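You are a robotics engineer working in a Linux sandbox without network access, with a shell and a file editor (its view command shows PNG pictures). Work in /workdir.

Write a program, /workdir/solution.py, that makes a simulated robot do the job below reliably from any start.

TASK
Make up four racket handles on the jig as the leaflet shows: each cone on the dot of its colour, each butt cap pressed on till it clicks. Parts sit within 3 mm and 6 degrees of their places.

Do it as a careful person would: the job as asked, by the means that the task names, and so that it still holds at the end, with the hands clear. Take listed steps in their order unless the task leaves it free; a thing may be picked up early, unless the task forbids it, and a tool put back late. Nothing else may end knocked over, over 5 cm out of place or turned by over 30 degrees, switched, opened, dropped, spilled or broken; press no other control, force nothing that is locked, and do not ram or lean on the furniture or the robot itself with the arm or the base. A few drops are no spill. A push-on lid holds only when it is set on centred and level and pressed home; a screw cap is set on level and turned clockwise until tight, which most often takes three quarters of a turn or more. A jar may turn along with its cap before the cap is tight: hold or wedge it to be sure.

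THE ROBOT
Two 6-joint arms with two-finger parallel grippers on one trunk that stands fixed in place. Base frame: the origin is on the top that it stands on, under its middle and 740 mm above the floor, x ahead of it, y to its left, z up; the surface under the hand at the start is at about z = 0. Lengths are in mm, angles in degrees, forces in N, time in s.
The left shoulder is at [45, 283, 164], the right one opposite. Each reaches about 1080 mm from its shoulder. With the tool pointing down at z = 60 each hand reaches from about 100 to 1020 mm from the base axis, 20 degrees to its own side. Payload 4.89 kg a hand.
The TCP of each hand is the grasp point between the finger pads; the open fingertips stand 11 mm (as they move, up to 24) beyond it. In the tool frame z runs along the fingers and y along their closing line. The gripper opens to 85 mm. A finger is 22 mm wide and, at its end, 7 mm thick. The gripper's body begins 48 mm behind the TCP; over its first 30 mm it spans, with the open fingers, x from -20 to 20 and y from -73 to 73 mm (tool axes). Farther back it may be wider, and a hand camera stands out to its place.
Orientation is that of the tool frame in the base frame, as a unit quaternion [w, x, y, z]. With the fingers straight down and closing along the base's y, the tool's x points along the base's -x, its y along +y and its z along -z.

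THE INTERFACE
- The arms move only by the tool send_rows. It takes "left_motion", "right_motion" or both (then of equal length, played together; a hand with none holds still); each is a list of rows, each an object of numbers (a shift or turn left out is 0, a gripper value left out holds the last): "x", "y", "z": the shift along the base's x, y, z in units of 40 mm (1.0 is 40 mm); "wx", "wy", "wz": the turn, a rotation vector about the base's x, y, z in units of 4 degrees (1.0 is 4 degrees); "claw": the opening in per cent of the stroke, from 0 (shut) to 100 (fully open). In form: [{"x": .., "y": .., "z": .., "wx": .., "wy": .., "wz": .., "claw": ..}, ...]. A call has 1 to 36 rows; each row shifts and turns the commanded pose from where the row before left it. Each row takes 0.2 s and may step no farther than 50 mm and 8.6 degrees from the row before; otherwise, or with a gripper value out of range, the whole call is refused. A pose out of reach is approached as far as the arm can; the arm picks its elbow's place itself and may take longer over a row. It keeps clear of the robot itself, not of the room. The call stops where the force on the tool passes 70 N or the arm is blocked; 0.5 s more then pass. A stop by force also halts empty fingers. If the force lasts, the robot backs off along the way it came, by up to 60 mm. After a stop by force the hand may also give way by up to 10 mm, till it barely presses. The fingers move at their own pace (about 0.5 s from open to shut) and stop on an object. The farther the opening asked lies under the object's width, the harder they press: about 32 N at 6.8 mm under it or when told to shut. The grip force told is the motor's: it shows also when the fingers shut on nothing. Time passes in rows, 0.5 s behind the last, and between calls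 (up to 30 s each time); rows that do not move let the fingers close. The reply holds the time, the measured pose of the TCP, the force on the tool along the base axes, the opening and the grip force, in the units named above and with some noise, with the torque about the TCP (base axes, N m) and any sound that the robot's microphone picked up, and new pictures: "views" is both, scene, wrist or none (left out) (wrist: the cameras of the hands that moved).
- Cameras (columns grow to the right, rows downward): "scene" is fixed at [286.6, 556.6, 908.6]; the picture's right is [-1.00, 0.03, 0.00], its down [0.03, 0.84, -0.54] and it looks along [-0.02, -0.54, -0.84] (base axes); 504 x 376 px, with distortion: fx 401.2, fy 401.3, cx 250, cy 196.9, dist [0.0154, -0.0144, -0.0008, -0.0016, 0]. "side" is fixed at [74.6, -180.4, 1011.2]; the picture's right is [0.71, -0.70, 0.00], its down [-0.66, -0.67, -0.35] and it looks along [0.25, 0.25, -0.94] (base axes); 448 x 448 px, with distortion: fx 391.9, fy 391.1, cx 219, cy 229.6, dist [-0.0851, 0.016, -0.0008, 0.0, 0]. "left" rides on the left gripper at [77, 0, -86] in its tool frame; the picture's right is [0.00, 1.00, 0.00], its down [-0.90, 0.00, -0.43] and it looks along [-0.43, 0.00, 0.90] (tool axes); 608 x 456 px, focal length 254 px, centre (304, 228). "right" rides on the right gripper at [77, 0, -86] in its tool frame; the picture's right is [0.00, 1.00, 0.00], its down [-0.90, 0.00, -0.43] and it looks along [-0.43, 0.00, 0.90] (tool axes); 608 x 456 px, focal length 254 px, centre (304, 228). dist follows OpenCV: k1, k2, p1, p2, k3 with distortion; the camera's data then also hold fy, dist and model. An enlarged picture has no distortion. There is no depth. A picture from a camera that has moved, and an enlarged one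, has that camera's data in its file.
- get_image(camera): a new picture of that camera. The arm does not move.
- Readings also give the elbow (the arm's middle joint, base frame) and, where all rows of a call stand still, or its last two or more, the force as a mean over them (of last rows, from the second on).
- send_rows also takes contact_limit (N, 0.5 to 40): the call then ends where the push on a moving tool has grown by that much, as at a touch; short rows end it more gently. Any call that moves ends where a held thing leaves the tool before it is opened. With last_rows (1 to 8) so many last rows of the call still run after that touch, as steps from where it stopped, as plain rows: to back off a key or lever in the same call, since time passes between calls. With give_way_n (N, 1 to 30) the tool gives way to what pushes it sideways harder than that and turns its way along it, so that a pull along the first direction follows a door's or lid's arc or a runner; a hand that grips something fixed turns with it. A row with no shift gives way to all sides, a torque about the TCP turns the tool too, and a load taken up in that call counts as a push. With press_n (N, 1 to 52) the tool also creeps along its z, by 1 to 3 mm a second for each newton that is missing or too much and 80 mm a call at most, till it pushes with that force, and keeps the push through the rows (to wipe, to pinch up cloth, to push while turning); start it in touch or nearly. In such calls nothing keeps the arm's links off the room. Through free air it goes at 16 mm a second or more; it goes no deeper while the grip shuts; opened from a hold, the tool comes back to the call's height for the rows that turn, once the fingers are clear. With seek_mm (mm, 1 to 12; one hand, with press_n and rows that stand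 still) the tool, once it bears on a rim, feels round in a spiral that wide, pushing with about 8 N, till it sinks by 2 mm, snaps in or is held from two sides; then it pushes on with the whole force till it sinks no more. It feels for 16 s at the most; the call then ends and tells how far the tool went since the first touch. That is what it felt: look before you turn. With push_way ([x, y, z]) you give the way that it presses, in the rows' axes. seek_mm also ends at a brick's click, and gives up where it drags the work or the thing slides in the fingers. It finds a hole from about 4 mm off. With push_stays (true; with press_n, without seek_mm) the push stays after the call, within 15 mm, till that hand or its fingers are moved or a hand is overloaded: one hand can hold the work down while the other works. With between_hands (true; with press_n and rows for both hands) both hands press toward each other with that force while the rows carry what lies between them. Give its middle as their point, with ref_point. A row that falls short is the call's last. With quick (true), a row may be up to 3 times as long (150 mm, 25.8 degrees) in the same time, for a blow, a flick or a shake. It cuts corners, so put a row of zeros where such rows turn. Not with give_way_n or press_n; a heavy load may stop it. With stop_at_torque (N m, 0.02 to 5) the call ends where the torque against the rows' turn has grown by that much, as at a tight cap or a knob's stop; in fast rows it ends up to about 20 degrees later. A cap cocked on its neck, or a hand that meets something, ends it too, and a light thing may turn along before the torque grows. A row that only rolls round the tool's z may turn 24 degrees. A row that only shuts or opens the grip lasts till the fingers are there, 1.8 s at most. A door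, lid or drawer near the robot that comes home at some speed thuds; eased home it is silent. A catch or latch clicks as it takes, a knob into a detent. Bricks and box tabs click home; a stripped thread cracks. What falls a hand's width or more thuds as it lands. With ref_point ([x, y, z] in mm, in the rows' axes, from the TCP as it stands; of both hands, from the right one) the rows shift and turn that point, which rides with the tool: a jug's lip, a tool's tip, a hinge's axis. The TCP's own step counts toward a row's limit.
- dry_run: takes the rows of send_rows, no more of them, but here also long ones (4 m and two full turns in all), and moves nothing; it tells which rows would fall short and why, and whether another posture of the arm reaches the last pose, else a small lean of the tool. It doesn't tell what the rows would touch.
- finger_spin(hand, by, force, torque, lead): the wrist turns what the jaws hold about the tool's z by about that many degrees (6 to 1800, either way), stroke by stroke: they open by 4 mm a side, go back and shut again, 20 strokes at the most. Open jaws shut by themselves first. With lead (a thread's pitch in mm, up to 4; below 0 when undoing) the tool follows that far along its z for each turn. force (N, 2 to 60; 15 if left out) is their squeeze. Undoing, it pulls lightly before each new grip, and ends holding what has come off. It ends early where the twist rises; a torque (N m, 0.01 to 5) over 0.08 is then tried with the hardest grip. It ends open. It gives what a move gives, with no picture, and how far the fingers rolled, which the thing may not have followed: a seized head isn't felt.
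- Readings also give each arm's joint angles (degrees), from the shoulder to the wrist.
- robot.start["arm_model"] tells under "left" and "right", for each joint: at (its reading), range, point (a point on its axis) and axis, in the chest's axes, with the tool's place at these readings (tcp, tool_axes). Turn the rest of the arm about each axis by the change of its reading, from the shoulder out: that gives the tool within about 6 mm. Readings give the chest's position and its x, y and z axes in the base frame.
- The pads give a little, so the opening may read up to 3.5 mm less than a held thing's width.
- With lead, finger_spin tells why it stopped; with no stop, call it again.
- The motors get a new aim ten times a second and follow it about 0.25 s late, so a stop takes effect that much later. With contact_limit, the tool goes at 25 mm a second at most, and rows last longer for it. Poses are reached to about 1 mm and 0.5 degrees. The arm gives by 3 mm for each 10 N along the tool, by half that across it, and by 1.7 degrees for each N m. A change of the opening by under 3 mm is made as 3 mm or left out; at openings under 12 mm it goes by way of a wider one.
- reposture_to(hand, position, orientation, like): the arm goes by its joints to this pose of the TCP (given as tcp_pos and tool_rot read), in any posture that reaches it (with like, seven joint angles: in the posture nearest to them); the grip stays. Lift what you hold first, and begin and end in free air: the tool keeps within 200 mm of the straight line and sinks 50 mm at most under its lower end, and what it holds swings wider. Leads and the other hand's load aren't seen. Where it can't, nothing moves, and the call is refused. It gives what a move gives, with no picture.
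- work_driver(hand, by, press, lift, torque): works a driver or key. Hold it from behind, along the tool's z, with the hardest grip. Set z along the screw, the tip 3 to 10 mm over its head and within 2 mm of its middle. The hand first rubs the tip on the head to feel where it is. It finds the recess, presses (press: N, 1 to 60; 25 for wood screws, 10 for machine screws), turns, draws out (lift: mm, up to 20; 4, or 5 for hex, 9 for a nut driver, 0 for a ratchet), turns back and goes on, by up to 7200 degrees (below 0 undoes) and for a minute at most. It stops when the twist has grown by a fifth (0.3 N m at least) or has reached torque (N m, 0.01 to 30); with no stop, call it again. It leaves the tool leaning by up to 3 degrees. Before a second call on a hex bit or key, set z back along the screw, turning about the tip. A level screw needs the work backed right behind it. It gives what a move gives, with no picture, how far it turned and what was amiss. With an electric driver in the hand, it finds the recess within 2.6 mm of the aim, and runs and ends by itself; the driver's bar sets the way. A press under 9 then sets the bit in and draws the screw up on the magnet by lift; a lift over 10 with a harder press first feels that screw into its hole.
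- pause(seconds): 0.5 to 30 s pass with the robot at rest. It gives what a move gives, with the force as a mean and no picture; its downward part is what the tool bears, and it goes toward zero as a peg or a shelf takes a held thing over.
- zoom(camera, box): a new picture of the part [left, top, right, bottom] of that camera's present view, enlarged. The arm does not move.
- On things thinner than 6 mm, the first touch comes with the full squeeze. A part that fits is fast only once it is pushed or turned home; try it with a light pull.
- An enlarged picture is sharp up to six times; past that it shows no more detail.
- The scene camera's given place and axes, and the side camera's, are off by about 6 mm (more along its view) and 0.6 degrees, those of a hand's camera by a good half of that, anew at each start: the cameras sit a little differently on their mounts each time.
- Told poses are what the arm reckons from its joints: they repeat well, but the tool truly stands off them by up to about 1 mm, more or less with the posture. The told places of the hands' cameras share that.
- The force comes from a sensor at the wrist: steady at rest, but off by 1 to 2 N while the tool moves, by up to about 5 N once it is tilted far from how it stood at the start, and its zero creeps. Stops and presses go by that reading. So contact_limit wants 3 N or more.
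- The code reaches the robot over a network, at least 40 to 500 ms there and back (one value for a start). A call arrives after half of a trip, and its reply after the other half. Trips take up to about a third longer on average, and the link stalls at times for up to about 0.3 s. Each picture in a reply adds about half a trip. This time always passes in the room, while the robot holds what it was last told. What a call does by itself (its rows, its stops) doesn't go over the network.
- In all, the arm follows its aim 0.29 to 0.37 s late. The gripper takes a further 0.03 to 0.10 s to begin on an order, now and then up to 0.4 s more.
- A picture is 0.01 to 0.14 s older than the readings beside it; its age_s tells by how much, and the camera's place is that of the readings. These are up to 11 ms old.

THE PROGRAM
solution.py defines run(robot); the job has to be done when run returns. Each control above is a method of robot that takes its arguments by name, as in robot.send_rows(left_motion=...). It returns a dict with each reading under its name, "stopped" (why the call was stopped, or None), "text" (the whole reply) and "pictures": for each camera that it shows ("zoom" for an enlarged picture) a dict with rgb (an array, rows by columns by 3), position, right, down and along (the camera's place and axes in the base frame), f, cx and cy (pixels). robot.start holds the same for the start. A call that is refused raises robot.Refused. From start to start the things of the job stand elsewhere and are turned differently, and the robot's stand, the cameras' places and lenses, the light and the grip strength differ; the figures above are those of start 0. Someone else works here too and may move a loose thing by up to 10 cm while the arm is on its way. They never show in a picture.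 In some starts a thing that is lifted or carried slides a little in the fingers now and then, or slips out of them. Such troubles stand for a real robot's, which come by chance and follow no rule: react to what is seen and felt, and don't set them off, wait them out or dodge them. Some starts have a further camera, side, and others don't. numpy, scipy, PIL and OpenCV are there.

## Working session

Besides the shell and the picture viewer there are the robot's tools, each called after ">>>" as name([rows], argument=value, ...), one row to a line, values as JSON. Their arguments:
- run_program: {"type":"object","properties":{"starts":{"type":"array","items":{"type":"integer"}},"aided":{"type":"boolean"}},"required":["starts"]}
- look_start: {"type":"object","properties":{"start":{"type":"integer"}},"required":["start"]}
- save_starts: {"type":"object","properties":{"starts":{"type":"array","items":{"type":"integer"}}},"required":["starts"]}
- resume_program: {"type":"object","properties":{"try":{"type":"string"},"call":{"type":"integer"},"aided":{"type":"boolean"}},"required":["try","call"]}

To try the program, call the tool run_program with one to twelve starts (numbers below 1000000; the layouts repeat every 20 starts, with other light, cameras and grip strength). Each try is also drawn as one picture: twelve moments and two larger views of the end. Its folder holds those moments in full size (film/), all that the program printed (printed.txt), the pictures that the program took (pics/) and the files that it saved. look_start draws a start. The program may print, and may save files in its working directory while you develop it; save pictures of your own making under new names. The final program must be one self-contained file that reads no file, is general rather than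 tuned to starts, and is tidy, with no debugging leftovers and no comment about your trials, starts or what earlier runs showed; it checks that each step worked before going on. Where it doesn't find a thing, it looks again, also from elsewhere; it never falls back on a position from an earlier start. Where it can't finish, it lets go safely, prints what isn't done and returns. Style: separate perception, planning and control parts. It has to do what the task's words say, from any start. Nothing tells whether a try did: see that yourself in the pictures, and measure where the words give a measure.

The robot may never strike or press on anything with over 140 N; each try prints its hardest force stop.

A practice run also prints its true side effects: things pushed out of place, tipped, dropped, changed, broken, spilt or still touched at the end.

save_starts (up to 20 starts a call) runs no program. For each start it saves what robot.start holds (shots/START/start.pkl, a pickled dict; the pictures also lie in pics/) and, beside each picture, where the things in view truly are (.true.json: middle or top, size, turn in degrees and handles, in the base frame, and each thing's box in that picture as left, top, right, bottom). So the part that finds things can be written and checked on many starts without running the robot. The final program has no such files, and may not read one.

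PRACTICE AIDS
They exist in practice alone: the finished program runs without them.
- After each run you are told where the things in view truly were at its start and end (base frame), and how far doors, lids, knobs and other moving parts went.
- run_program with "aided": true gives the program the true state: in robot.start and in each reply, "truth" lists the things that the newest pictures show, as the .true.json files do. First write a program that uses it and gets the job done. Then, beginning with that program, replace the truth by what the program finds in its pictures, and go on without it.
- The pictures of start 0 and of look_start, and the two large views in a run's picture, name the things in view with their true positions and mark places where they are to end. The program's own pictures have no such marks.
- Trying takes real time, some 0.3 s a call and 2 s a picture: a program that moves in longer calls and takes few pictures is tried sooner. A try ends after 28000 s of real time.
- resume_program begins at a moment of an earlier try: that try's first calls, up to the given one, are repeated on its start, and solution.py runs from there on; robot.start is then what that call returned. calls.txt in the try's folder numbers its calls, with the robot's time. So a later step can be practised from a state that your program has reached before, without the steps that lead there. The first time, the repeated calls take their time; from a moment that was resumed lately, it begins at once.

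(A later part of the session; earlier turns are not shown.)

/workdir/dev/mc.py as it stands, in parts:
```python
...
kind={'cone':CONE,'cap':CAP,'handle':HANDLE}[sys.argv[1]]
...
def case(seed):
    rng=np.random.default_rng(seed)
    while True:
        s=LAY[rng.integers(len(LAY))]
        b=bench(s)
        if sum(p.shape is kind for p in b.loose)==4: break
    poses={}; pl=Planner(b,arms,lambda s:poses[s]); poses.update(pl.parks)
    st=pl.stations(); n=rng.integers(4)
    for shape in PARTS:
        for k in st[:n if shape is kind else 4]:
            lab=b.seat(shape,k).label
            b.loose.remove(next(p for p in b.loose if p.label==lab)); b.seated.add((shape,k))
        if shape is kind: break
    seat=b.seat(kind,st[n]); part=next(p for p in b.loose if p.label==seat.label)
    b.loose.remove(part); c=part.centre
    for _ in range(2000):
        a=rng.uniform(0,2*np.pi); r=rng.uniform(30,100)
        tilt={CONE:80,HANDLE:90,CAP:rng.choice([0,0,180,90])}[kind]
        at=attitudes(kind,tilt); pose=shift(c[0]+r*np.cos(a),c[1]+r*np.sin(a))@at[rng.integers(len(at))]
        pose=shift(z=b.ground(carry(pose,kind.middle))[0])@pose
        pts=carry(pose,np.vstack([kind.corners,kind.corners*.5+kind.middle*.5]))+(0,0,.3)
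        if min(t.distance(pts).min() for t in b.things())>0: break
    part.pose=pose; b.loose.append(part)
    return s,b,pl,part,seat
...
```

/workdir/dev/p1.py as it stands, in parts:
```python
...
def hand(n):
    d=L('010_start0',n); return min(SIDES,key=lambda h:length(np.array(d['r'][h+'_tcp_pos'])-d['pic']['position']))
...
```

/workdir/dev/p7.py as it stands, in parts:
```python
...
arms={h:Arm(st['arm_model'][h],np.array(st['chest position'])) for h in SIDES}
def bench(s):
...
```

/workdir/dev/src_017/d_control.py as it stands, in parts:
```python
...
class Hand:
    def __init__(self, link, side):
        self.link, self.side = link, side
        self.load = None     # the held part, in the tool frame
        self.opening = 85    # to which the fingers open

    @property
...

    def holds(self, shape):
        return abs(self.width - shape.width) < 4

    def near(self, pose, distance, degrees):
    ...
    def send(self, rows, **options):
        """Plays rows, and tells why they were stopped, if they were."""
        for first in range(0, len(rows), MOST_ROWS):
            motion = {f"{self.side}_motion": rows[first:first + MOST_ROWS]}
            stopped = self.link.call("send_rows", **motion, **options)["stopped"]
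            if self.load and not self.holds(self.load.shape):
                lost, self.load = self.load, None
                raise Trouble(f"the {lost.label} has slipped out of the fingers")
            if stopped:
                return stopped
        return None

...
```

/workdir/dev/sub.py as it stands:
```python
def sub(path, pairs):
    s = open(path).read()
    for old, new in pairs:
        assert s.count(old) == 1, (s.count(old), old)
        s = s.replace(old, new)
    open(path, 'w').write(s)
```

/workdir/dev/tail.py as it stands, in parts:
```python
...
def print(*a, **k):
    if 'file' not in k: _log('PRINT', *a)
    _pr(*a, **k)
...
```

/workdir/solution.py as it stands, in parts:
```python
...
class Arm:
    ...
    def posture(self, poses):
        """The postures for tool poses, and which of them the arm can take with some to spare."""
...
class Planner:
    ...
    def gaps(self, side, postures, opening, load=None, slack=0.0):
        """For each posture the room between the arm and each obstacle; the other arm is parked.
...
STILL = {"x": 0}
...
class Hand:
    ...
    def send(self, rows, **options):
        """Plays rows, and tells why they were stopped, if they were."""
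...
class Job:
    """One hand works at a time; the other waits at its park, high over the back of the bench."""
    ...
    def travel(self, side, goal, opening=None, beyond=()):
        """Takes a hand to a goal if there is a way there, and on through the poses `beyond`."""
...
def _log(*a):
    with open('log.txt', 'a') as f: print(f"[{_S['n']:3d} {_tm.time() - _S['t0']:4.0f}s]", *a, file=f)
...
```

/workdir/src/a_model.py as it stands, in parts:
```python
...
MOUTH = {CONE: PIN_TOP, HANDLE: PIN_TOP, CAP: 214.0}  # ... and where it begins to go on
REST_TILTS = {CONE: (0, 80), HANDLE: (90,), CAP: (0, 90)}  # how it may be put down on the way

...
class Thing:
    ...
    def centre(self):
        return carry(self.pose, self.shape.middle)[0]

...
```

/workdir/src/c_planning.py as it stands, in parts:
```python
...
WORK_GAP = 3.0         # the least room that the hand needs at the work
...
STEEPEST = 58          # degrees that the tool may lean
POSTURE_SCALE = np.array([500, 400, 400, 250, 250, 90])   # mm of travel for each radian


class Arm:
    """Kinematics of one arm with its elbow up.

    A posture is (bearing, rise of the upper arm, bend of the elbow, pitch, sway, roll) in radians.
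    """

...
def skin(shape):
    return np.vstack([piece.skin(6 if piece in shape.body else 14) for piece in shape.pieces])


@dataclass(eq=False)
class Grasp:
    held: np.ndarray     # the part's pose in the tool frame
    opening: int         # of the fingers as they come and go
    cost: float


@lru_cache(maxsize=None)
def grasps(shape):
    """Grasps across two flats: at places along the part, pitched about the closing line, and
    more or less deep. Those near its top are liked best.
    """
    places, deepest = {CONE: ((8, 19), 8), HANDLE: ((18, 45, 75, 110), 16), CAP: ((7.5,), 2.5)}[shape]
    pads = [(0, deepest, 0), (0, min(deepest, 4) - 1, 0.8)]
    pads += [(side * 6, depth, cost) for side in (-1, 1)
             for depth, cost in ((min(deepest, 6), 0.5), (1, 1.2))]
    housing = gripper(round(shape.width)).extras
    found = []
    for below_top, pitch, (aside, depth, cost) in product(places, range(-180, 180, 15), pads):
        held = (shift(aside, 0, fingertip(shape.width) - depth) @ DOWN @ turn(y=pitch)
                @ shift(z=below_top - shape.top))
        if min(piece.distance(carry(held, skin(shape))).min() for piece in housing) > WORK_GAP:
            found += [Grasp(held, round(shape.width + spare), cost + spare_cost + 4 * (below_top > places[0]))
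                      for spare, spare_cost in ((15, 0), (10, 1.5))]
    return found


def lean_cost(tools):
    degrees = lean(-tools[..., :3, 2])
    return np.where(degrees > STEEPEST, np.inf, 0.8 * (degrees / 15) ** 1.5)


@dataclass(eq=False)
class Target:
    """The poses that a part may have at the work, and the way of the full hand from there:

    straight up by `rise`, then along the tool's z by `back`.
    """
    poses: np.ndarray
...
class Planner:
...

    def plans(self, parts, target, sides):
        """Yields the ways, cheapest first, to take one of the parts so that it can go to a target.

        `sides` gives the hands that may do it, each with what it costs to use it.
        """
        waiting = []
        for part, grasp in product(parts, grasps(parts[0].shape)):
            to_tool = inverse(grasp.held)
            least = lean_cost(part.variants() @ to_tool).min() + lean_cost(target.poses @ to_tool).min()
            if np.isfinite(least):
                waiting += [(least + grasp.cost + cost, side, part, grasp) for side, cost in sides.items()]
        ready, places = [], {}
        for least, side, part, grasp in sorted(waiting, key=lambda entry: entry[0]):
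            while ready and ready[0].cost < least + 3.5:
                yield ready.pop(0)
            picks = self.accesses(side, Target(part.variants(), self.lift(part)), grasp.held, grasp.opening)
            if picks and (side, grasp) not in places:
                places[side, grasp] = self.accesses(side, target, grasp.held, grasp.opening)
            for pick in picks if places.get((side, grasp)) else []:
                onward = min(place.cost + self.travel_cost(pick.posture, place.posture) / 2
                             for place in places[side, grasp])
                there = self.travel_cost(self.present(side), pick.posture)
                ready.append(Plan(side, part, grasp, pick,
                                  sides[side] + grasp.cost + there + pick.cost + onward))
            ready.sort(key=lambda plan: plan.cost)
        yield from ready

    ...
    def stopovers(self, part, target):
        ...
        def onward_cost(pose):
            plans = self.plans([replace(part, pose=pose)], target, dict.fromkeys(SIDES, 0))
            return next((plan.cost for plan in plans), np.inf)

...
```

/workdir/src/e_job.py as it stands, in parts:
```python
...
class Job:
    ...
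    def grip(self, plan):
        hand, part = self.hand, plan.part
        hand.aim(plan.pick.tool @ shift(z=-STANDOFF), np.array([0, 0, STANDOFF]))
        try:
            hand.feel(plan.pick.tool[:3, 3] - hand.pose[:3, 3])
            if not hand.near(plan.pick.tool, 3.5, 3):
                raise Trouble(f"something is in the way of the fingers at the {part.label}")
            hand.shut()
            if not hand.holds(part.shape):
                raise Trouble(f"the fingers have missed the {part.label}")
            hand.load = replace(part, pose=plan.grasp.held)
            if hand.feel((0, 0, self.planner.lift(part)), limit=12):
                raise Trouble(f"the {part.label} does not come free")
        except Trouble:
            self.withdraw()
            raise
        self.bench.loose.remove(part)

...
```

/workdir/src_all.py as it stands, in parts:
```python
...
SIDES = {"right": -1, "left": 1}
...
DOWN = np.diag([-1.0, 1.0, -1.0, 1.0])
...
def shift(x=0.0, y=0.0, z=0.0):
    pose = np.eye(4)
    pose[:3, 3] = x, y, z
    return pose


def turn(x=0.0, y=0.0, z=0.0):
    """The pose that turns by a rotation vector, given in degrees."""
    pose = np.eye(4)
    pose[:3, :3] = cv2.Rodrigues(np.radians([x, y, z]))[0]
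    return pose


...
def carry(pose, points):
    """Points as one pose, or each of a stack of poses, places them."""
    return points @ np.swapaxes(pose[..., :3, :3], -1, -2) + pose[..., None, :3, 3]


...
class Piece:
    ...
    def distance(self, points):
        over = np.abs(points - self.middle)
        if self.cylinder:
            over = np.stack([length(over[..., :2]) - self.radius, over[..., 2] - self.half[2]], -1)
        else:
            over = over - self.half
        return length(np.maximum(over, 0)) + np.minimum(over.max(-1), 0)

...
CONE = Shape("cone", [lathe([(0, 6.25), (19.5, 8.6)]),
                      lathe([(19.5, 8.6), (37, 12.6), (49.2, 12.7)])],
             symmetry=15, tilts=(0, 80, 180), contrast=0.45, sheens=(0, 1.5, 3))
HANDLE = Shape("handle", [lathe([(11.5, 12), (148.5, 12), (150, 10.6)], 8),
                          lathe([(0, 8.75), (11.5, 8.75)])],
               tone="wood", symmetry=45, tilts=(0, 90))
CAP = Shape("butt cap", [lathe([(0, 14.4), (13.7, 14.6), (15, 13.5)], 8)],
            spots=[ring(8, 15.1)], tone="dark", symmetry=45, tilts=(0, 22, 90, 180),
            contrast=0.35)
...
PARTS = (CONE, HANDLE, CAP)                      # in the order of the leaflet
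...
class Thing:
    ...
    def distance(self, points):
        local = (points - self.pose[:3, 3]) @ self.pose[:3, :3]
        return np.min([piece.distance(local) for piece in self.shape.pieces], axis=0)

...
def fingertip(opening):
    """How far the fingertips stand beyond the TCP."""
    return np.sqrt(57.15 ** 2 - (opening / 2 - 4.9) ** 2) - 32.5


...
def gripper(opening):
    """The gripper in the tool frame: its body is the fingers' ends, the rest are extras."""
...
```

View /workdir/v/a.png

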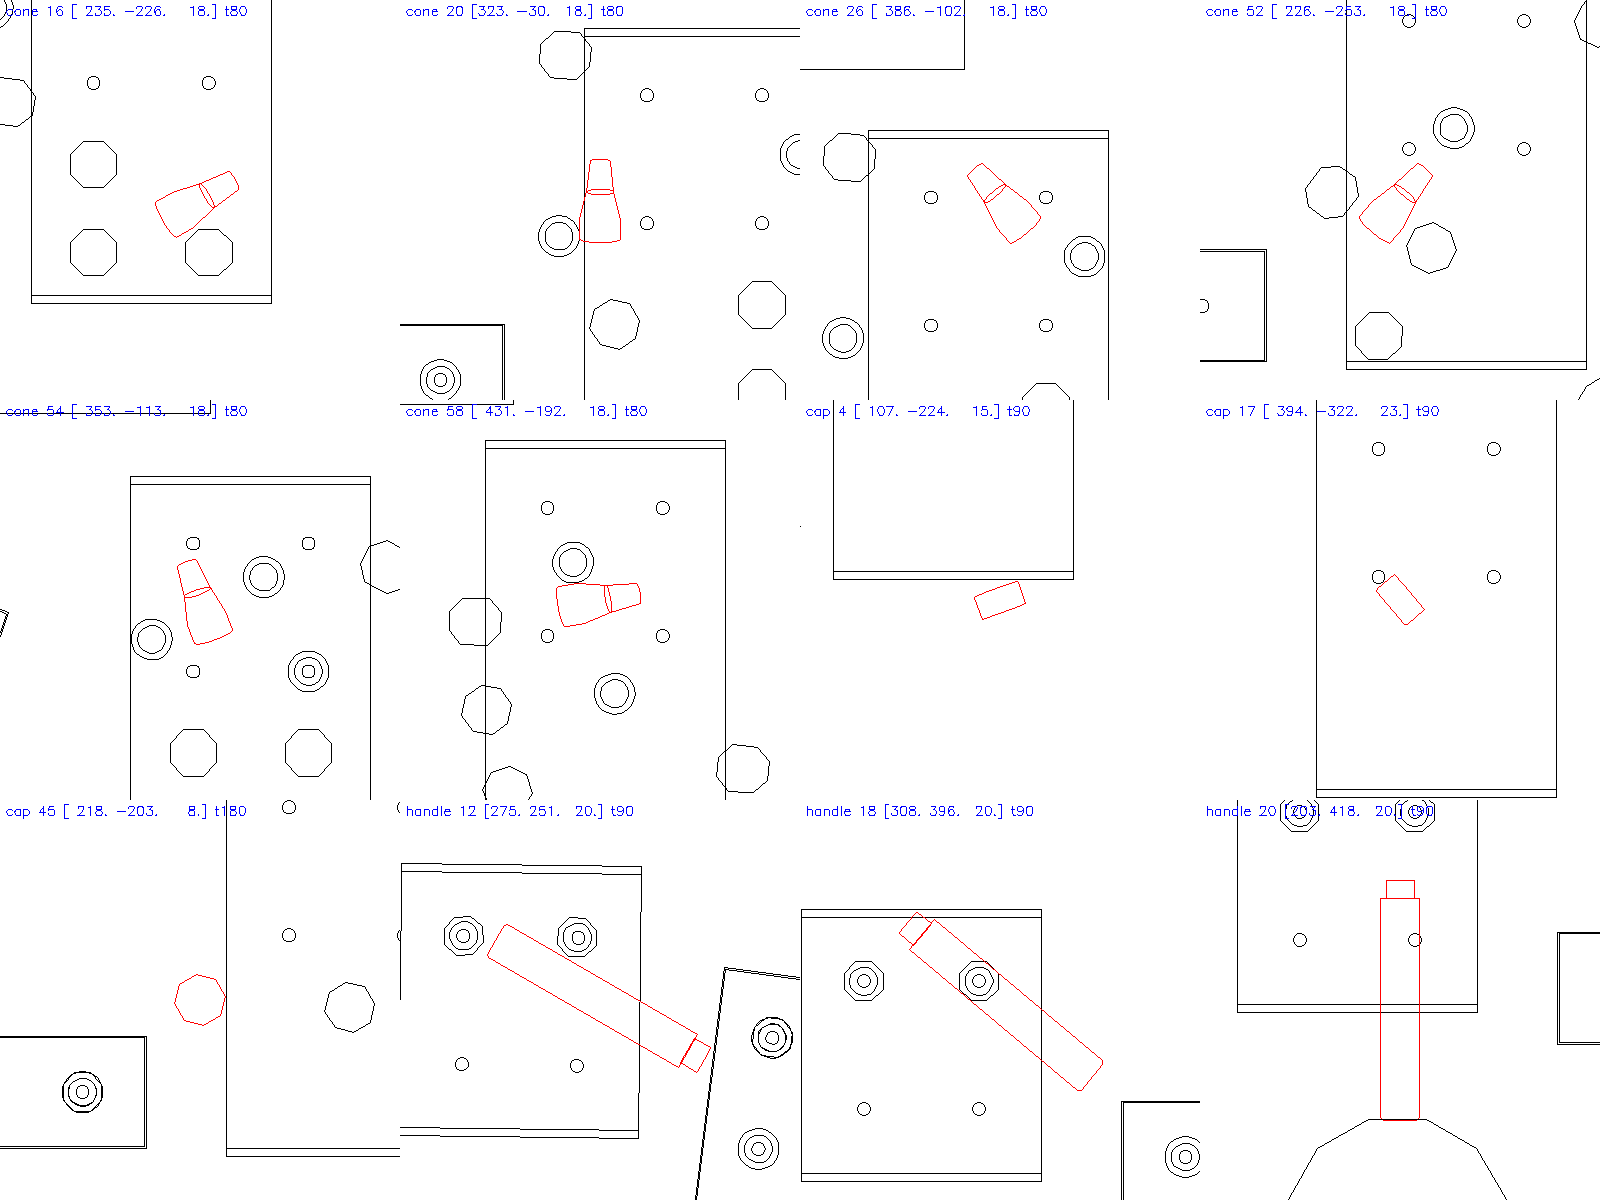

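```bash
cd /workdir && export OMP_NUM_THREADS=1 && python - <<'E'
import sys,re; sys.path.insert(0,'dev')
from sub import sub
s=open('src/c_planning.py').read()
a=s.index('@dataclass(eq=False)\nclass Grasp'); b=s.index('def lean_cost')
s=s[:a]+'''@dataclass(eq=False)
class Grasp:
    held: np.ndarray     # the part's pose in the tool frame
    width: float         # of the part between the pads
    opening: int         # of the fingers as they come and go
    cost: float


def holds(shape):
    """Yields the ways to have a part between pads that are at the origin and close along y.

    Each is (the part's pose, its width there, cost).
    """
    for (height, width, cost), pitch in product(GRIP_PLACES[shape], range(-180, 180, 15)):
        yield turn(y=pitch) @ shift(z=-height), width, cost
    if shape is not HANDLE:
        for roll in (-90, 90):
            yield turn(x=roll) @ shift(z=-shape.top / 2), shape.top, 6


@lru_cache(maxsize=None)
def grasps(shape):
    """The holds of a part, with the pads more or less deep and the fingers more or less open."""
    deepest = GRIP_DEPTH[shape]
    pads = [(0, deepest, 0), (0, min(deepest, 4) - 1, 0.8)]
    pads += [(side * 6, depth, cost) for side in (-1, 1)
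             for depth, cost in ((min(deepest, 6), 0.5), (1, 1.2))]
    found = []
    for (pose, width, hold_cost), (aside, depth, cost) in product(holds(shape), pads):
        held = shift(aside, 0, fingertip(width) - depth) @ DOWN @ pose
        points = carry(held, skin(shape))
        if min(piece.distance(points).min() for piece in gripper(round(width)).extras) > WORK_GAP:
            found += [Grasp(held, width, round(width + spare), hold_cost + cost + spare_cost)
                      for spare, spare_cost in ((15, 0), (10, 1.5))]
    return found


'''+s[b:]
open('src/c_planning.py','w').write(s)
sub('src/c_planning.py',[
('''POSTURE_SCALE = np.array([500, 400, 400, 250, 250, 90])   # mm of travel for each radian
''','''POSTURE_SCALE = np.array([500, 400, 400, 250, 250, 90])   # mm of travel for each radian

# Where a part is gripped across its axis: (height of the pads' middle, width there, cost).
GRIP_PLACES = {CONE: ((41.2, 25.4, 0), (30, 25.4, 4), (11, 18.4, 7)),
               HANDLE: ((132, 24, 0), (105, 24, 4), (75, 24, 4), (40, 24, 5)),
               CAP: ((7.5, 29.2, 0),)}
GRIP_DEPTH = {CONE: 8, HANDLE: 16, CAP: 2.5}   # how far the fingertips may go beyond that place
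'''),
('''    def plans(self, parts, target, sides):''','''    def plans(self, parts, target, sides, dearest=np.inf):'''),
('''        `sides` gives the hands that may do it, each with what it costs to use it.
''','''        `sides` gives the hands that may do it, each with what it costs to use it; no grasp
        may cost more than `dearest`.
'''),
('''            if np.isfinite(least):
''','''            if np.isfinite(least) and grasp.cost <= dearest:
'''),
('dict.fromkeys(SIDES, 0))','dict.fromkeys(SIDES, 0), dearest=1.2)'),
])
sub('src/d_control.py',[
('''        self.opening = 85    # to which the fingers open
''','''        self.span = 0.0      # its width between the pads
        self.opening = 85    # to which the fingers open
'''),
('''    def holds(self, shape):
        return abs(self.width - shape.width) < 4
''','''    def spans(self, width):
        return abs(self.width - width) < 4
'''),
('not self.holds(self.load.shape)','not self.spans(self.span)'),
])
sub('src/e_job.py',[
('if not hand.holds(part.shape):','if not hand.spans(plan.grasp.width):'),
('hand.load = replace(part, pose=plan.grasp.held)','hand.load, hand.span = replace(part, pose=plan.grasp.held), plan.grasp.width'),
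])
sub('dev/mc.py',[("pts=carry(pose,np.vstack([kind.corners,kind.corners*.5+kind.middle*.5]))+(0,0,.3)","pts=carry(pose,np.vstack([kind.corners,kind.corners*.5+kind.middle*.5]+([skin(kind)] if kind is HANDLE else [])))+(0,0,.3 + (kind is HANDLE))")])
E
python dev/q3.py; python -c "
import sys; sys.path.insert(0,'dev')
from lib import *
print([s.width for s in PARTS])"
(timeout 560 python dev/mc.py cone x x 16 20 26 52 54 58 4 > v/mc_cone.txt 2>&1 &) ;  timeout 200 python dev/mc.py cap x x 0 4 17 45 54 > v/mc_cap.txt 2>&1; timeout 340 python dev/mc.py handle 40 30 > v/mc_handle.txt 2>&1; cat v/mc_cone.txt v/mc_cap.txt v/mc_handle.txt | cut -c1-150
```

```text
cone 828 Counter({6.0: 50, 0.5: 48, 2.0: 48, 1.2: 48, 2.7: 48, 4.5: 48, 5.2: 48, 6.7: 48, 8.2: 40, 9.7: 40, 7.5: 38, 9.0: 36, 0: 24, 1.5: 24, 0.8: 24, 2.3: 24, 4: 24, 5.5: 24, 4.8: 24, 6.3: 24, 7: 19, 8.5: 19, 7.8: 19, 9.3: 19, 6.5: 4, 8.0: 4, 7.2: 4, 8.7: 4, 6.8: 2, 8.3: 2})
handle 744 Counter({5.2: 64, 6.7: 64, 5.5: 56, 4.5: 51, 6.0: 51, 6.2: 38, 7.7: 38, 1.2: 36, 2.7: 36, 7.0: 36, 0.5: 35, 2.0: 35, 4.8: 28, 6.3: 28, 4: 20, 5.8: 19, 7.3: 19, 0.8: 18, 2.3: 18, 0: 17, 1.5: 17, 5: 10, 6.5: 10})
butt cap 312 Counter({0.5: 48, 2.0: 48, 1.2: 48, 2.7: 48, 0: 24, 1.5: 24, 0.8: 24, 2.3: 24, 6.5: 4, 8.0: 4, 7.2: 4, 8.7: 4, 6: 2, 7.5: 2, 6.8: 2, 8.3: 2})
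[np.float64(25.4), np.float64(24.0), np.float64(29.199999999999996)]
16 layout 11 [ 234.82 -225.58   18.43] 80 ['rest80/168 c13 g7.2', 'seat c12 g1.2'] 56s
20 layout 17 [322.62 -29.69  18.43] 80 ['rest80/216 c14 g8.2', 'seat c11 g0.5'] 76s
26 layout 17 [ 386.41 -102.08   18.43] 80 ['rest80/216 c12 g5.2', 'seat c11 g0.5'] 52s
0 layout 17 [ 236.26 -106.49   15.5 ] 180 ['rest90/96 c17 g1.2', 'rest90/56 c3 g0', 'seat c12 g0.5'] 12s
4 layout 14 [ 106.91 -223.99   14.6 ] 90 ['FAIL'] 10s
17 layout 15 [ 393.64 -322.48   22.6 ] 90 ['rest90/32 c9 g6', 'seat c13 g0.5'] 5s
45 layout 18 [ 217.62 -203.43    7.5 ] 180 ['FAIL'] 6s
54 layout 5 [380.67  32.86  14.6 ] 90 ['rest90/24 c10 g2.0', 'seat c12 g0'] 8s
40 layout 11 [267.77 398.    20.  ] 90 ['rest90/24 c6 g0.5', 'seat c13 g0.5'] 3s
41 layout 13 [403.65 294.07  20.  ] 90 ['seat c11 g0.5'] 0s
42 layout 1 [211.46 347.76  20.  ] 90 ['rest90/32 c9 g5.2', 'seat c12 g0.5'] 6s
43 layout 10 [384.96 355.19  20.  ] 90 ['FAIL'] 3s
44 layout 13 [251.35 445.91  12.  ] 90 ['rest90/64 c7 g1.2', 'seat c12 g0.5'] 5s
45 layout 18 [208.19 217.24  20.  ] 90 ['rest90/8 c4 g0.8', 'seat c13 g1.2'] 4s
46 layout 10 [503.3  334.56  12.  ] 90 ['seat c22 g7.7'] 1s
47 layout 1 [302.22 452.2   12.  ] 90 ['seat c17 g4.5'] 0s
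48 layout 2 [157.27 344.31  12.  ] 90 ['FAIL'] 22s
49 layout 0 [271.35 215.5   38.  ] 90 ['seat c13 g1.2'] 0s
50 layout 15 [469.3   95.88  12.  ] 90 ['rest90/32 c4 g0.5', 'seat c12 g0.5'] 4s
51 layout 8 [313.53 299.83  12.  ] 90 ['rest90/40 c6 g1.2', 'seat c14 g1.2'] 5s
52 layout 19 [227.5  284.87  20.  ] 90 ['rest90/16 c7 g1.2', 'seat c13 g1.2'] 6s
53 layout 15 [326.15 141.78  20.  ] 90 ['seat c12 g0.5'] 0s
54 layout 5 [293.03 462.87  20.  ] 90 ['FAIL'] 23s
55 layout 19 [245.69 252.81  20.  ] 90 ['rest90/32 c5 g1.2', 'seat c14 g1.2'] 5s
56 layout 7 [381.1  334.46  12.  ] 90 ['seat c14 g1.2'] 1s
57 layout 1 [222.8  386.35  20.  ] 90 ['rest90/24 c8 g0.8', 'seat c12 g0.5'] 7s
58 layout 10 [381.24 270.78  20.  ] 90 ['FAIL'] 3s
59 layout 15 [444.86 261.24  20.  ] 90 ['rest90/24 c6 g1.2', 'seat c12 g0.5'] 5s
60 layout 3 [278.72 391.49  20.  ] 90 ['FAIL'] 32s
61 layout 9 [255.14 291.98  20.  ] 90 ['rest90/24 c4 g0.5', 'seat c13 g0.5'] 4s
62 layout 9 [359.72 310.46  12.  ] 90 ['FAIL'] 36s
63 layout 9 [260.24 410.86  20.  ] 90 ['rest90/24 c6 g0.5', 'seat c13 g0.5'] 4s
64 layout 10 [392.77 301.94  20.  ] 90 ['rest90/8 c4 g1.2', 'seat c13 g0.5'] 3s
65 layout 3 [227.34 460.17  20.  ] 90 ['rest90/32 c15 g6.2', 'seat c13 g0.5'] 16s
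66 layout 18 [212.53 232.8   20.  ] 90 ['rest90/24 c8 g4.8', 'seat c14 g1.2'] 8s
67 layout 15 [381.58 130.86  20.  ] 90 ['rest90/24 c9 g5.5', 'seat c12 g0.5'] 8s
68 layout 10 [385.89 324.81  20.  ] 90 ['FAIL'] 3s
69 layout 1 [248.74 395.72  20.  ] 90 ['rest90/24 c10 g5.8', 'seat c12 g0.5'] 7s
```

```bash
cd /workdir && export OMP_NUM_THREADS=1 && pkill -f mc.py; cat v/mc_cone.txt; cat build.sh; python - <<'E'
import sys; sys.path.insert(0,'dev')
from sub import sub
sub('src/a_model.py',[('REST_TILTS = {CONE: (0, 80), HANDLE: (90,), CAP: (0, 90)}  # how it may be put down on the way','REST_TILTS = {CONE: (0, 80, 180), HANDLE: (90, 0), CAP: (0, 90, 180)}  # how it may be put down')])
E
cat > dev/drop.py <<'E'


# ---- practice only: lets parts fall, to try the recovery ----
_N = Counter(); _rng = None
_put_on = Job.put_on
def _drop_put_on(self, station):
    global _rng
    hand = self.hand; shape = hand.load.shape
    _rng = _rng or np.random.default_rng(int(abs(self.bench.jig.centre[0]) * 1000))
    _N[shape] += 1
    if _N[shape] in {CONE: (1, 4), HANDLE: (2, 5), CAP: (1, 3, 6)}[shape]:
        a = self.hand.pose; share = _rng.uniform(0, .6)
        for _ in range(20):
            p = a[:3, 3] + share * (self.bench.jig.centre - a[:3, 3]) * (1, 1, 0) + _rng.uniform(-40, 40, 3) * (1, 1, 0) + (0, 0, _rng.uniform(0, 50))
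            goal = shift(*p) @ turn(*_rng.uniform(-25, 25, 2), 0) @ shift(*-a[:3, 3]) @ a
            if self.planner.arms[hand.side].posture(goal)[1] and self.planner.gaps(hand.side, self.planner.arms[hand.side].posture(goal[None])[0], 60, hand.load).min() > 10 and self.travel(hand.side, goal): break
        _log('DROP', hand.load.label, hand.held.centre)
        hand.send([{'claw': 60}, STILL, STILL])
    return _put_on(self, station)
Job.put_on = _drop_put_on
E
./build.sh && cat dev/drop.py >> solution.py && timeout 300 python dev/mc.py handle x x 43 58 68 && timeout 100 python dev/mc.py cap x x 45
```

```text
16 layout 11 [ 234.82 -225.58   18.43] 80 ['rest80/168 c13 g7.2', 'seat c12 g1.2'] 56s
20 layout 17 [322.62 -29.69  18.43] 80 ['rest80/216 c14 g8.2', 'seat c11 g0.5'] 76s
26 layout 17 [ 386.41 -102.08   18.43] 80 ['rest80/216 c12 g5.2', 'seat c11 g0.5'] 52s
52 layout 19 [ 226.06 -253.39   18.43] 80 ['FAIL'] 107s
#!/bin/sh
cd /workdir; cat src/*.py > solution.py
[ "$1" = final ] || cat dev/tail.py >> solution.py
python -c "import ast;ast.parse(open('solution.py').read())" && wc -l solution.py
1941 solution.py
43 layout 10 [384.96 355.19  20.  ] 90 ['rest90/96 c11 g6.2', 'rest90/40 c4 g0.5', 'seat c14 g1.2'] 27s
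58 layout 10 [381.24 270.78  20.  ] 90 ['rest90/96 c10 g6.2', 'rest90/48 c4 g0.8', 'seat c15 g1.2'] 17s
68 layout 10 [385.89 324.81  20.  ] 90 ['rest90/96 c10 g6.2', 'rest90/48 c4 g0.8', 'seat c15 g1.2'] 16s
45 layout 18 [ 217.62 -203.43    7.5 ] 180 ['rest180/8 c9 g1.2', 'rest90/56 c15 g1.2', 'seat c12 g0'] 18s
```

>>> run_program(starts=[39,20,30,35], aided=true)

```text
start 39: the program ran to its end; ended at 1277 s after 515 calls; force stops 0; side effects: none; picture: runs/018_start39/film.png
truly, at the start (base frame, mm): handle jig middle [160.0, -25.0, 61.0], turned -90.0 degrees; handle cone middle [319.0, -223.0, 33.0], turned 134.0 degrees; wooden handle middle [206.0, 279.0, 83.0], turned 91.0 degrees; handle cone middle [237.0, -332.0, 33.0], turned 0.0 degrees; wooden handle middle [207.0, 207.0, 83.0], turned 91.0 degrees; handle cone middle [340.0, -284.0, 33.0], turned -173.0 degrees; wooden handle middle [286.0, 281.0, 83.0], turned 91.0 degrees; handle cone middle [271.0, -287.0, 33.0], turned 89.0 degrees; wooden handle middle [287.0, 209.0, 83.0], turned 91.0 degrees; butt cap middle [141.0, -240.0, 16.0], turned -136.0 degrees; butt cap middle [338.0, -379.0, 13.0], turned 153.0 degrees; butt cap middle [231.0, -211.0, 13.0], turned -37.0 degrees; butt cap middle [196.0, -273.0, 16.0], turned 107.0 degrees; handle leaflet middle [512.0, -60.0, 133.0], turned -93.0 degrees; red t-shirt middle [267.0, -594.0, 32.0], its own corners (two of the hem, then the upper outer ends) [[346.0, -590.0, 1.0], [274.0, -598.0, 1.0], [218.0, -496.0, 1.0], [322.0, -671.0, 1.0]], the middle of its top edge [183.0, -572.0, 5.0], 21% lying open
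truly, at the end (base frame, mm): handle jig middle [160.0, -25.0, 61.0], turned -90.0 degrees; handle cone middle [186.0, -185.0, 34.0], turned 0.0 degrees; wooden handle middle [79.0, 277.0, 12.0], turned -53.0 degrees; handle cone middle [187.0, -201.0, 10.0], turned -24.0 degrees; wooden handle middle [160.0, -60.0, 139.0], turned 90.0 degrees; handle cone middle [160.0, -59.0, 51.0], turned -141.0 degrees; wooden handle middle [160.0, -130.0, 139.0], turned 90.0 degrees; handle cone middle [160.0, -130.0, 51.0], turned 88.0 degrees; wooden handle middle [287.0, 209.0, 83.0], turned 91.0 degrees; butt cap middle [160.0, -130.0, 211.0], turned -135.0 degrees; butt cap middle [338.0, -379.0, 13.0], turned 153.0 degrees; butt cap middle [160.0, -60.0, 211.0], turned -45.0 degrees; butt cap middle [50.0, -311.0, 15.0], turned -16.0 degrees
Trouble: the red cone has slipped out of the fingers
Trouble: the fingers have missed the green cone
Trouble: the red cone cannot be reached
Trouble: the green cone has slipped out of the fingers
Trouble: the red cone is not where it was
Trouble: the green cone is not where it was
Trouble: the red cone is not where it was
Trouble: the green cone is not where it was
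Trouble: the handle has slipped out of the fingers
Trouble: the butt cap has slipped out of the fingers
Trouble: the butt cap has slipped out of the fingers
Not done: station 3 has no cone; station 4 has no cone; station 3 has no handle; station 4 has no handle; station 3 has no butt cap; station 4 has no butt cap

start 20: the program ran to its end; ended at 2159 s after 998 calls; force stops 0; side effects: none; picture: runs/018_start20/film.png
truly, at the start (base frame, mm): handle jig middle [260.0, 75.0, 61.0], turned -90.0 degrees; handle cone middle [416.0, -161.0, 33.0], turned 6.0 degrees; wooden handle middle [290.0, 381.0, 83.0], turned 90.0 degrees; handle cone middle [309.0, -238.0, 33.0], turned 64.0 degrees; wooden handle middle [290.0, 309.0, 83.0], turned 90.0 degrees; handle cone middle [337.0, -106.0, 25.0], turned -144.0 degrees; wooden handle middle [370.0, 381.0, 83.0], turned 90.0 degrees; handle cone middle [336.0, -162.0, 33.0], turned 124.0 degrees; wooden handle middle [370.0, 309.0, 83.0], turned 90.0 degrees; butt cap middle [246.0, -143.0, 16.0], turned -72.0 degrees; butt cap middle [244.0, -264.0, 16.0], turned -162.0 degrees; butt cap middle [414.0, -211.0, 16.0], turned -2.0 degrees; butt cap middle [402.0, -261.0, 16.0], turned 74.0 degrees; handle leaflet middle [607.0, 71.0, 133.0], turned -89.0 degrees; red t-shirt middle [367.0, -494.0, 32.0], its own corners (two of the hem, then the upper outer ends) [[446.0, -490.0, 1.0], [374.0, -498.0, 1.0], [318.0, -396.0, 1.0], [422.0, -571.0, 1.0]], the middle of its top edge [283.0, -472.0, 5.0], 21% lying open; handle board middle [330.0, 345.0, 22.0], turned -90.0 degrees
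truly, at the end (base frame, mm): handle jig middle [260.0, 75.0, 61.0], turned -90.0 degrees; handle cone middle [260.0, 180.0, 51.0], turned -166.0 degrees; wooden handle middle [260.0, 40.0, 139.0], turned -46.0 degrees; handle cone middle [260.0, 110.0, 51.0], turned 88.0 degrees; wooden handle middle [260.0, -30.0, 139.0], turned 90.0 degrees; handle cone middle [260.0, 40.0, 51.0], turned -120.0 degrees; wooden handle middle [260.0, 110.0, 139.0], turned 6.0 degrees; handle cone middle [260.0, -31.0, 51.0], turned 164.0 degrees; wooden handle middle [260.0, 180.0, 139.0], turned 90.0 degrees; butt cap middle [260.0, 180.0, 212.0], turned -90.0 degrees; butt cap middle [260.0, 110.0, 212.0], turned -173.0 degrees; butt cap middle [260.0, 40.0, 211.0], turned -1.0 degrees; butt cap middle [260.0, -30.0, 211.0], turned 91.0 degrees
Trouble: the yellow cone has slipped out of the fingers
Trouble: the green cone has slipped out of the fingers
Trouble: the handle has slipped out of the fingers
Trouble: the handle is not where it was
Trouble: the handle has slipped out of the fingers
Trouble: the butt cap has slipped out of the fingers
Trouble: the butt cap has slipped out of the fingers
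Trouble: the butt cap has slipped out of the fingers
Trouble: the butt cap has slipped out of the fingers
All four handles are made up.

start 30: the program ran to its end; ended at 3015 s after 1267 calls; force stops 0; side effects: none; picture: runs/018_start30/film.png
truly, at the start (base frame, mm): handle jig middle [282.0, 54.0, 61.0], turned -123.0 degrees; handle cone middle [454.0, -175.0, 33.0], turned 133.0 degrees; wooden handle middle [344.0, 375.0, 83.0], turned 93.0 degrees; handle cone middle [372.0, -201.0, 33.0], turned -7.0 degrees; wooden handle middle [347.0, 303.0, 83.0], turned 44.0 degrees; handle cone middle [483.0, -245.0, 33.0], turned -152.0 degrees; wooden handle middle [424.0, 379.0, 83.0], turned 91.0 degrees; handle cone middle [408.0, -159.0, 33.0], turned 90.0 degrees; wooden handle middle [427.0, 307.0, 83.0], turned 87.0 degrees; butt cap middle [311.0, -134.0, 16.0], turned -162.0 degrees; butt cap middle [325.0, -281.0, 12.0], turned 85.0 degrees; butt cap middle [362.0, -121.0, 16.0], turned 170.0 degrees; butt cap middle [417.0, -114.0, 13.0], turned -92.0 degrees; handle leaflet middle [649.0, 87.0, 133.0], turned -91.0 degrees; cone board middle [400.0, -195.0, 17.0], turned -90.0 degrees; handle board middle [386.0, 341.0, 22.0], turned -87.0 degrees
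truly, at the end (base frame, mm): handle jig middle [282.0, 54.0, 61.0], turned -123.0 degrees; handle cone middle [340.0, 142.0, 51.0], turned 102.0 degrees; wooden handle middle [263.0, 25.0, 139.0], turned 12.0 degrees; handle cone middle [301.0, 84.0, 51.0], turned 28.0 degrees; wooden handle middle [225.0, -34.0, 139.0], turned 102.0 degrees; handle cone middle [263.0, 24.0, 51.0], turned -138.0 degrees; wooden handle middle [302.0, 83.0, 139.0], turned 12.0 degrees; handle cone middle [225.0, -34.0, 51.0], turned 120.0 degrees; wooden handle middle [340.0, 142.0, 139.0], turned 57.0 degrees; butt cap middle [429.0, -23.0, 8.0], turned -160.0 degrees; butt cap middle [323.0, -216.0, 16.0], turned -87.0 degrees; butt cap middle [302.0, 83.0, 211.0], turned -168.0 degrees; butt cap middle [342.0, 52.0, 15.0], turned -161.0 degrees
Trouble: the blue cone has slipped out of the fingers
Trouble: the green cone has slipped out of the fingers
Trouble: the blue cone has slipped out of the fingers
Trouble: the handle has slipped out of the fingers
Trouble: the handle has slipped out of the fingers
Trouble: the butt cap has slipped out of the fingers
Trouble: the butt cap has slipped out of the fingers
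Trouble: the butt cap is not where it was
Trouble: the butt cap is not where it was
Trouble: the butt cap is not where it was
Trouble: the butt cap is not where it was
Trouble: the butt cap is not where it was
Trouble: the butt cap cannot be reached
Trouble: the butt cap has slipped out of the fingers
Trouble: the butt cap is not where it was
Trouble: the butt cap is not where it was
Trouble: the butt cap is not where it was
Not done: station 1 has no butt cap; station 2 has no butt cap; station 4 has no butt cap

start 35: the program ran to its end; ended at 1704 s after 823 calls; force stops 0; side effects: none; picture: runs/018_start35/film.png
truly, at the start (base frame, mm): handle jig middle [318.0, -114.0, 61.0], turned 26.0 degrees; handle cone middle [387.0, -247.0, 25.0], turned 176.0 degrees; wooden handle middle [362.0, 235.0, 83.0], turned 84.0 degrees; handle cone middle [466.0, -286.0, 33.0], turned 75.0 degrees; wooden handle middle [355.0, 163.0, 83.0], turned 84.0 degrees; handle cone middle [491.0, -345.0, 33.0], turned 87.0 degrees; wooden handle middle [442.0, 227.0, 83.0], turned 84.0 degrees; handle cone middle [406.0, -359.0, 33.0], turned -67.0 degrees; wooden handle middle [435.0, 155.0, 83.0], turned 84.0 degrees; butt cap middle [302.0, -309.0, 16.0], turned 90.0 degrees; butt cap middle [369.0, -433.0, 12.0], turned 55.0 degrees; butt cap middle [353.0, -335.0, 16.0], turned 68.0 degrees; butt cap middle [357.0, -381.0, 16.0], turned 90.0 degrees; handle leaflet middle [661.0, -106.0, 133.0], turned -90.0 degrees; red t-shirt middle [417.0, -644.0, 32.0], its own corners (two of the hem, then the upper outer ends) [[496.0, -640.0, 1.0], [424.0, -648.0, 1.0], [368.0, -546.0, 1.0], [472.0, -721.0, 1.0]], the middle of its top edge [333.0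, -622.0, 5.0], 21% lying open; cone board middle [400.0, -345.0, 17.0], turned -90.0 degrees
truly, at the end (base frame, mm): handle jig middle [318.0, -114.0, 61.0], turned 26.0 degrees; handle cone middle [224.0, -160.0, 51.0], turned 146.0 degrees; wooden handle middle [224.0, -161.0, 139.0], turned 72.0 degrees; handle cone middle [287.0, -130.0, 51.0], turned 113.0 degrees; wooden handle middle [413.0, -68.0, 139.0], turned 66.0 degrees; handle cone middle [350.0, -98.0, 51.0], turned 137.0 degrees; wooden handle middle [349.0, -98.0, 139.0], turned 27.0 degrees; handle cone middle [413.0, -68.0, 51.0], turned -30.0 degrees; wooden handle middle [287.0, -129.0, 139.0], turned 72.0 degrees; butt cap middle [332.0, -211.0, 15.0], turned 62.0 degrees; butt cap middle [224.0, -161.0, 211.0], turned -64.0 degrees; butt cap middle [349.0, -98.0, 211.0], turned 71.0 degrees; butt cap middle [413.0, -68.0, 211.0], turned -66.0 degrees
Trouble: the yellow cone has slipped out of the fingers
Trouble: the green cone has slipped out of the fingers
Trouble: the handle has slipped out of the fingers
Trouble: the handle has slipped out of the fingers
Trouble: the butt cap has slipped out of the fingers
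Trouble: the butt cap has slipped out of the fingers
Trouble: the butt cap is not where it was
Trouble: no steady look at the butt cap
Trouble: no steady look at the butt cap
Not done: station 2 has no butt cap
```

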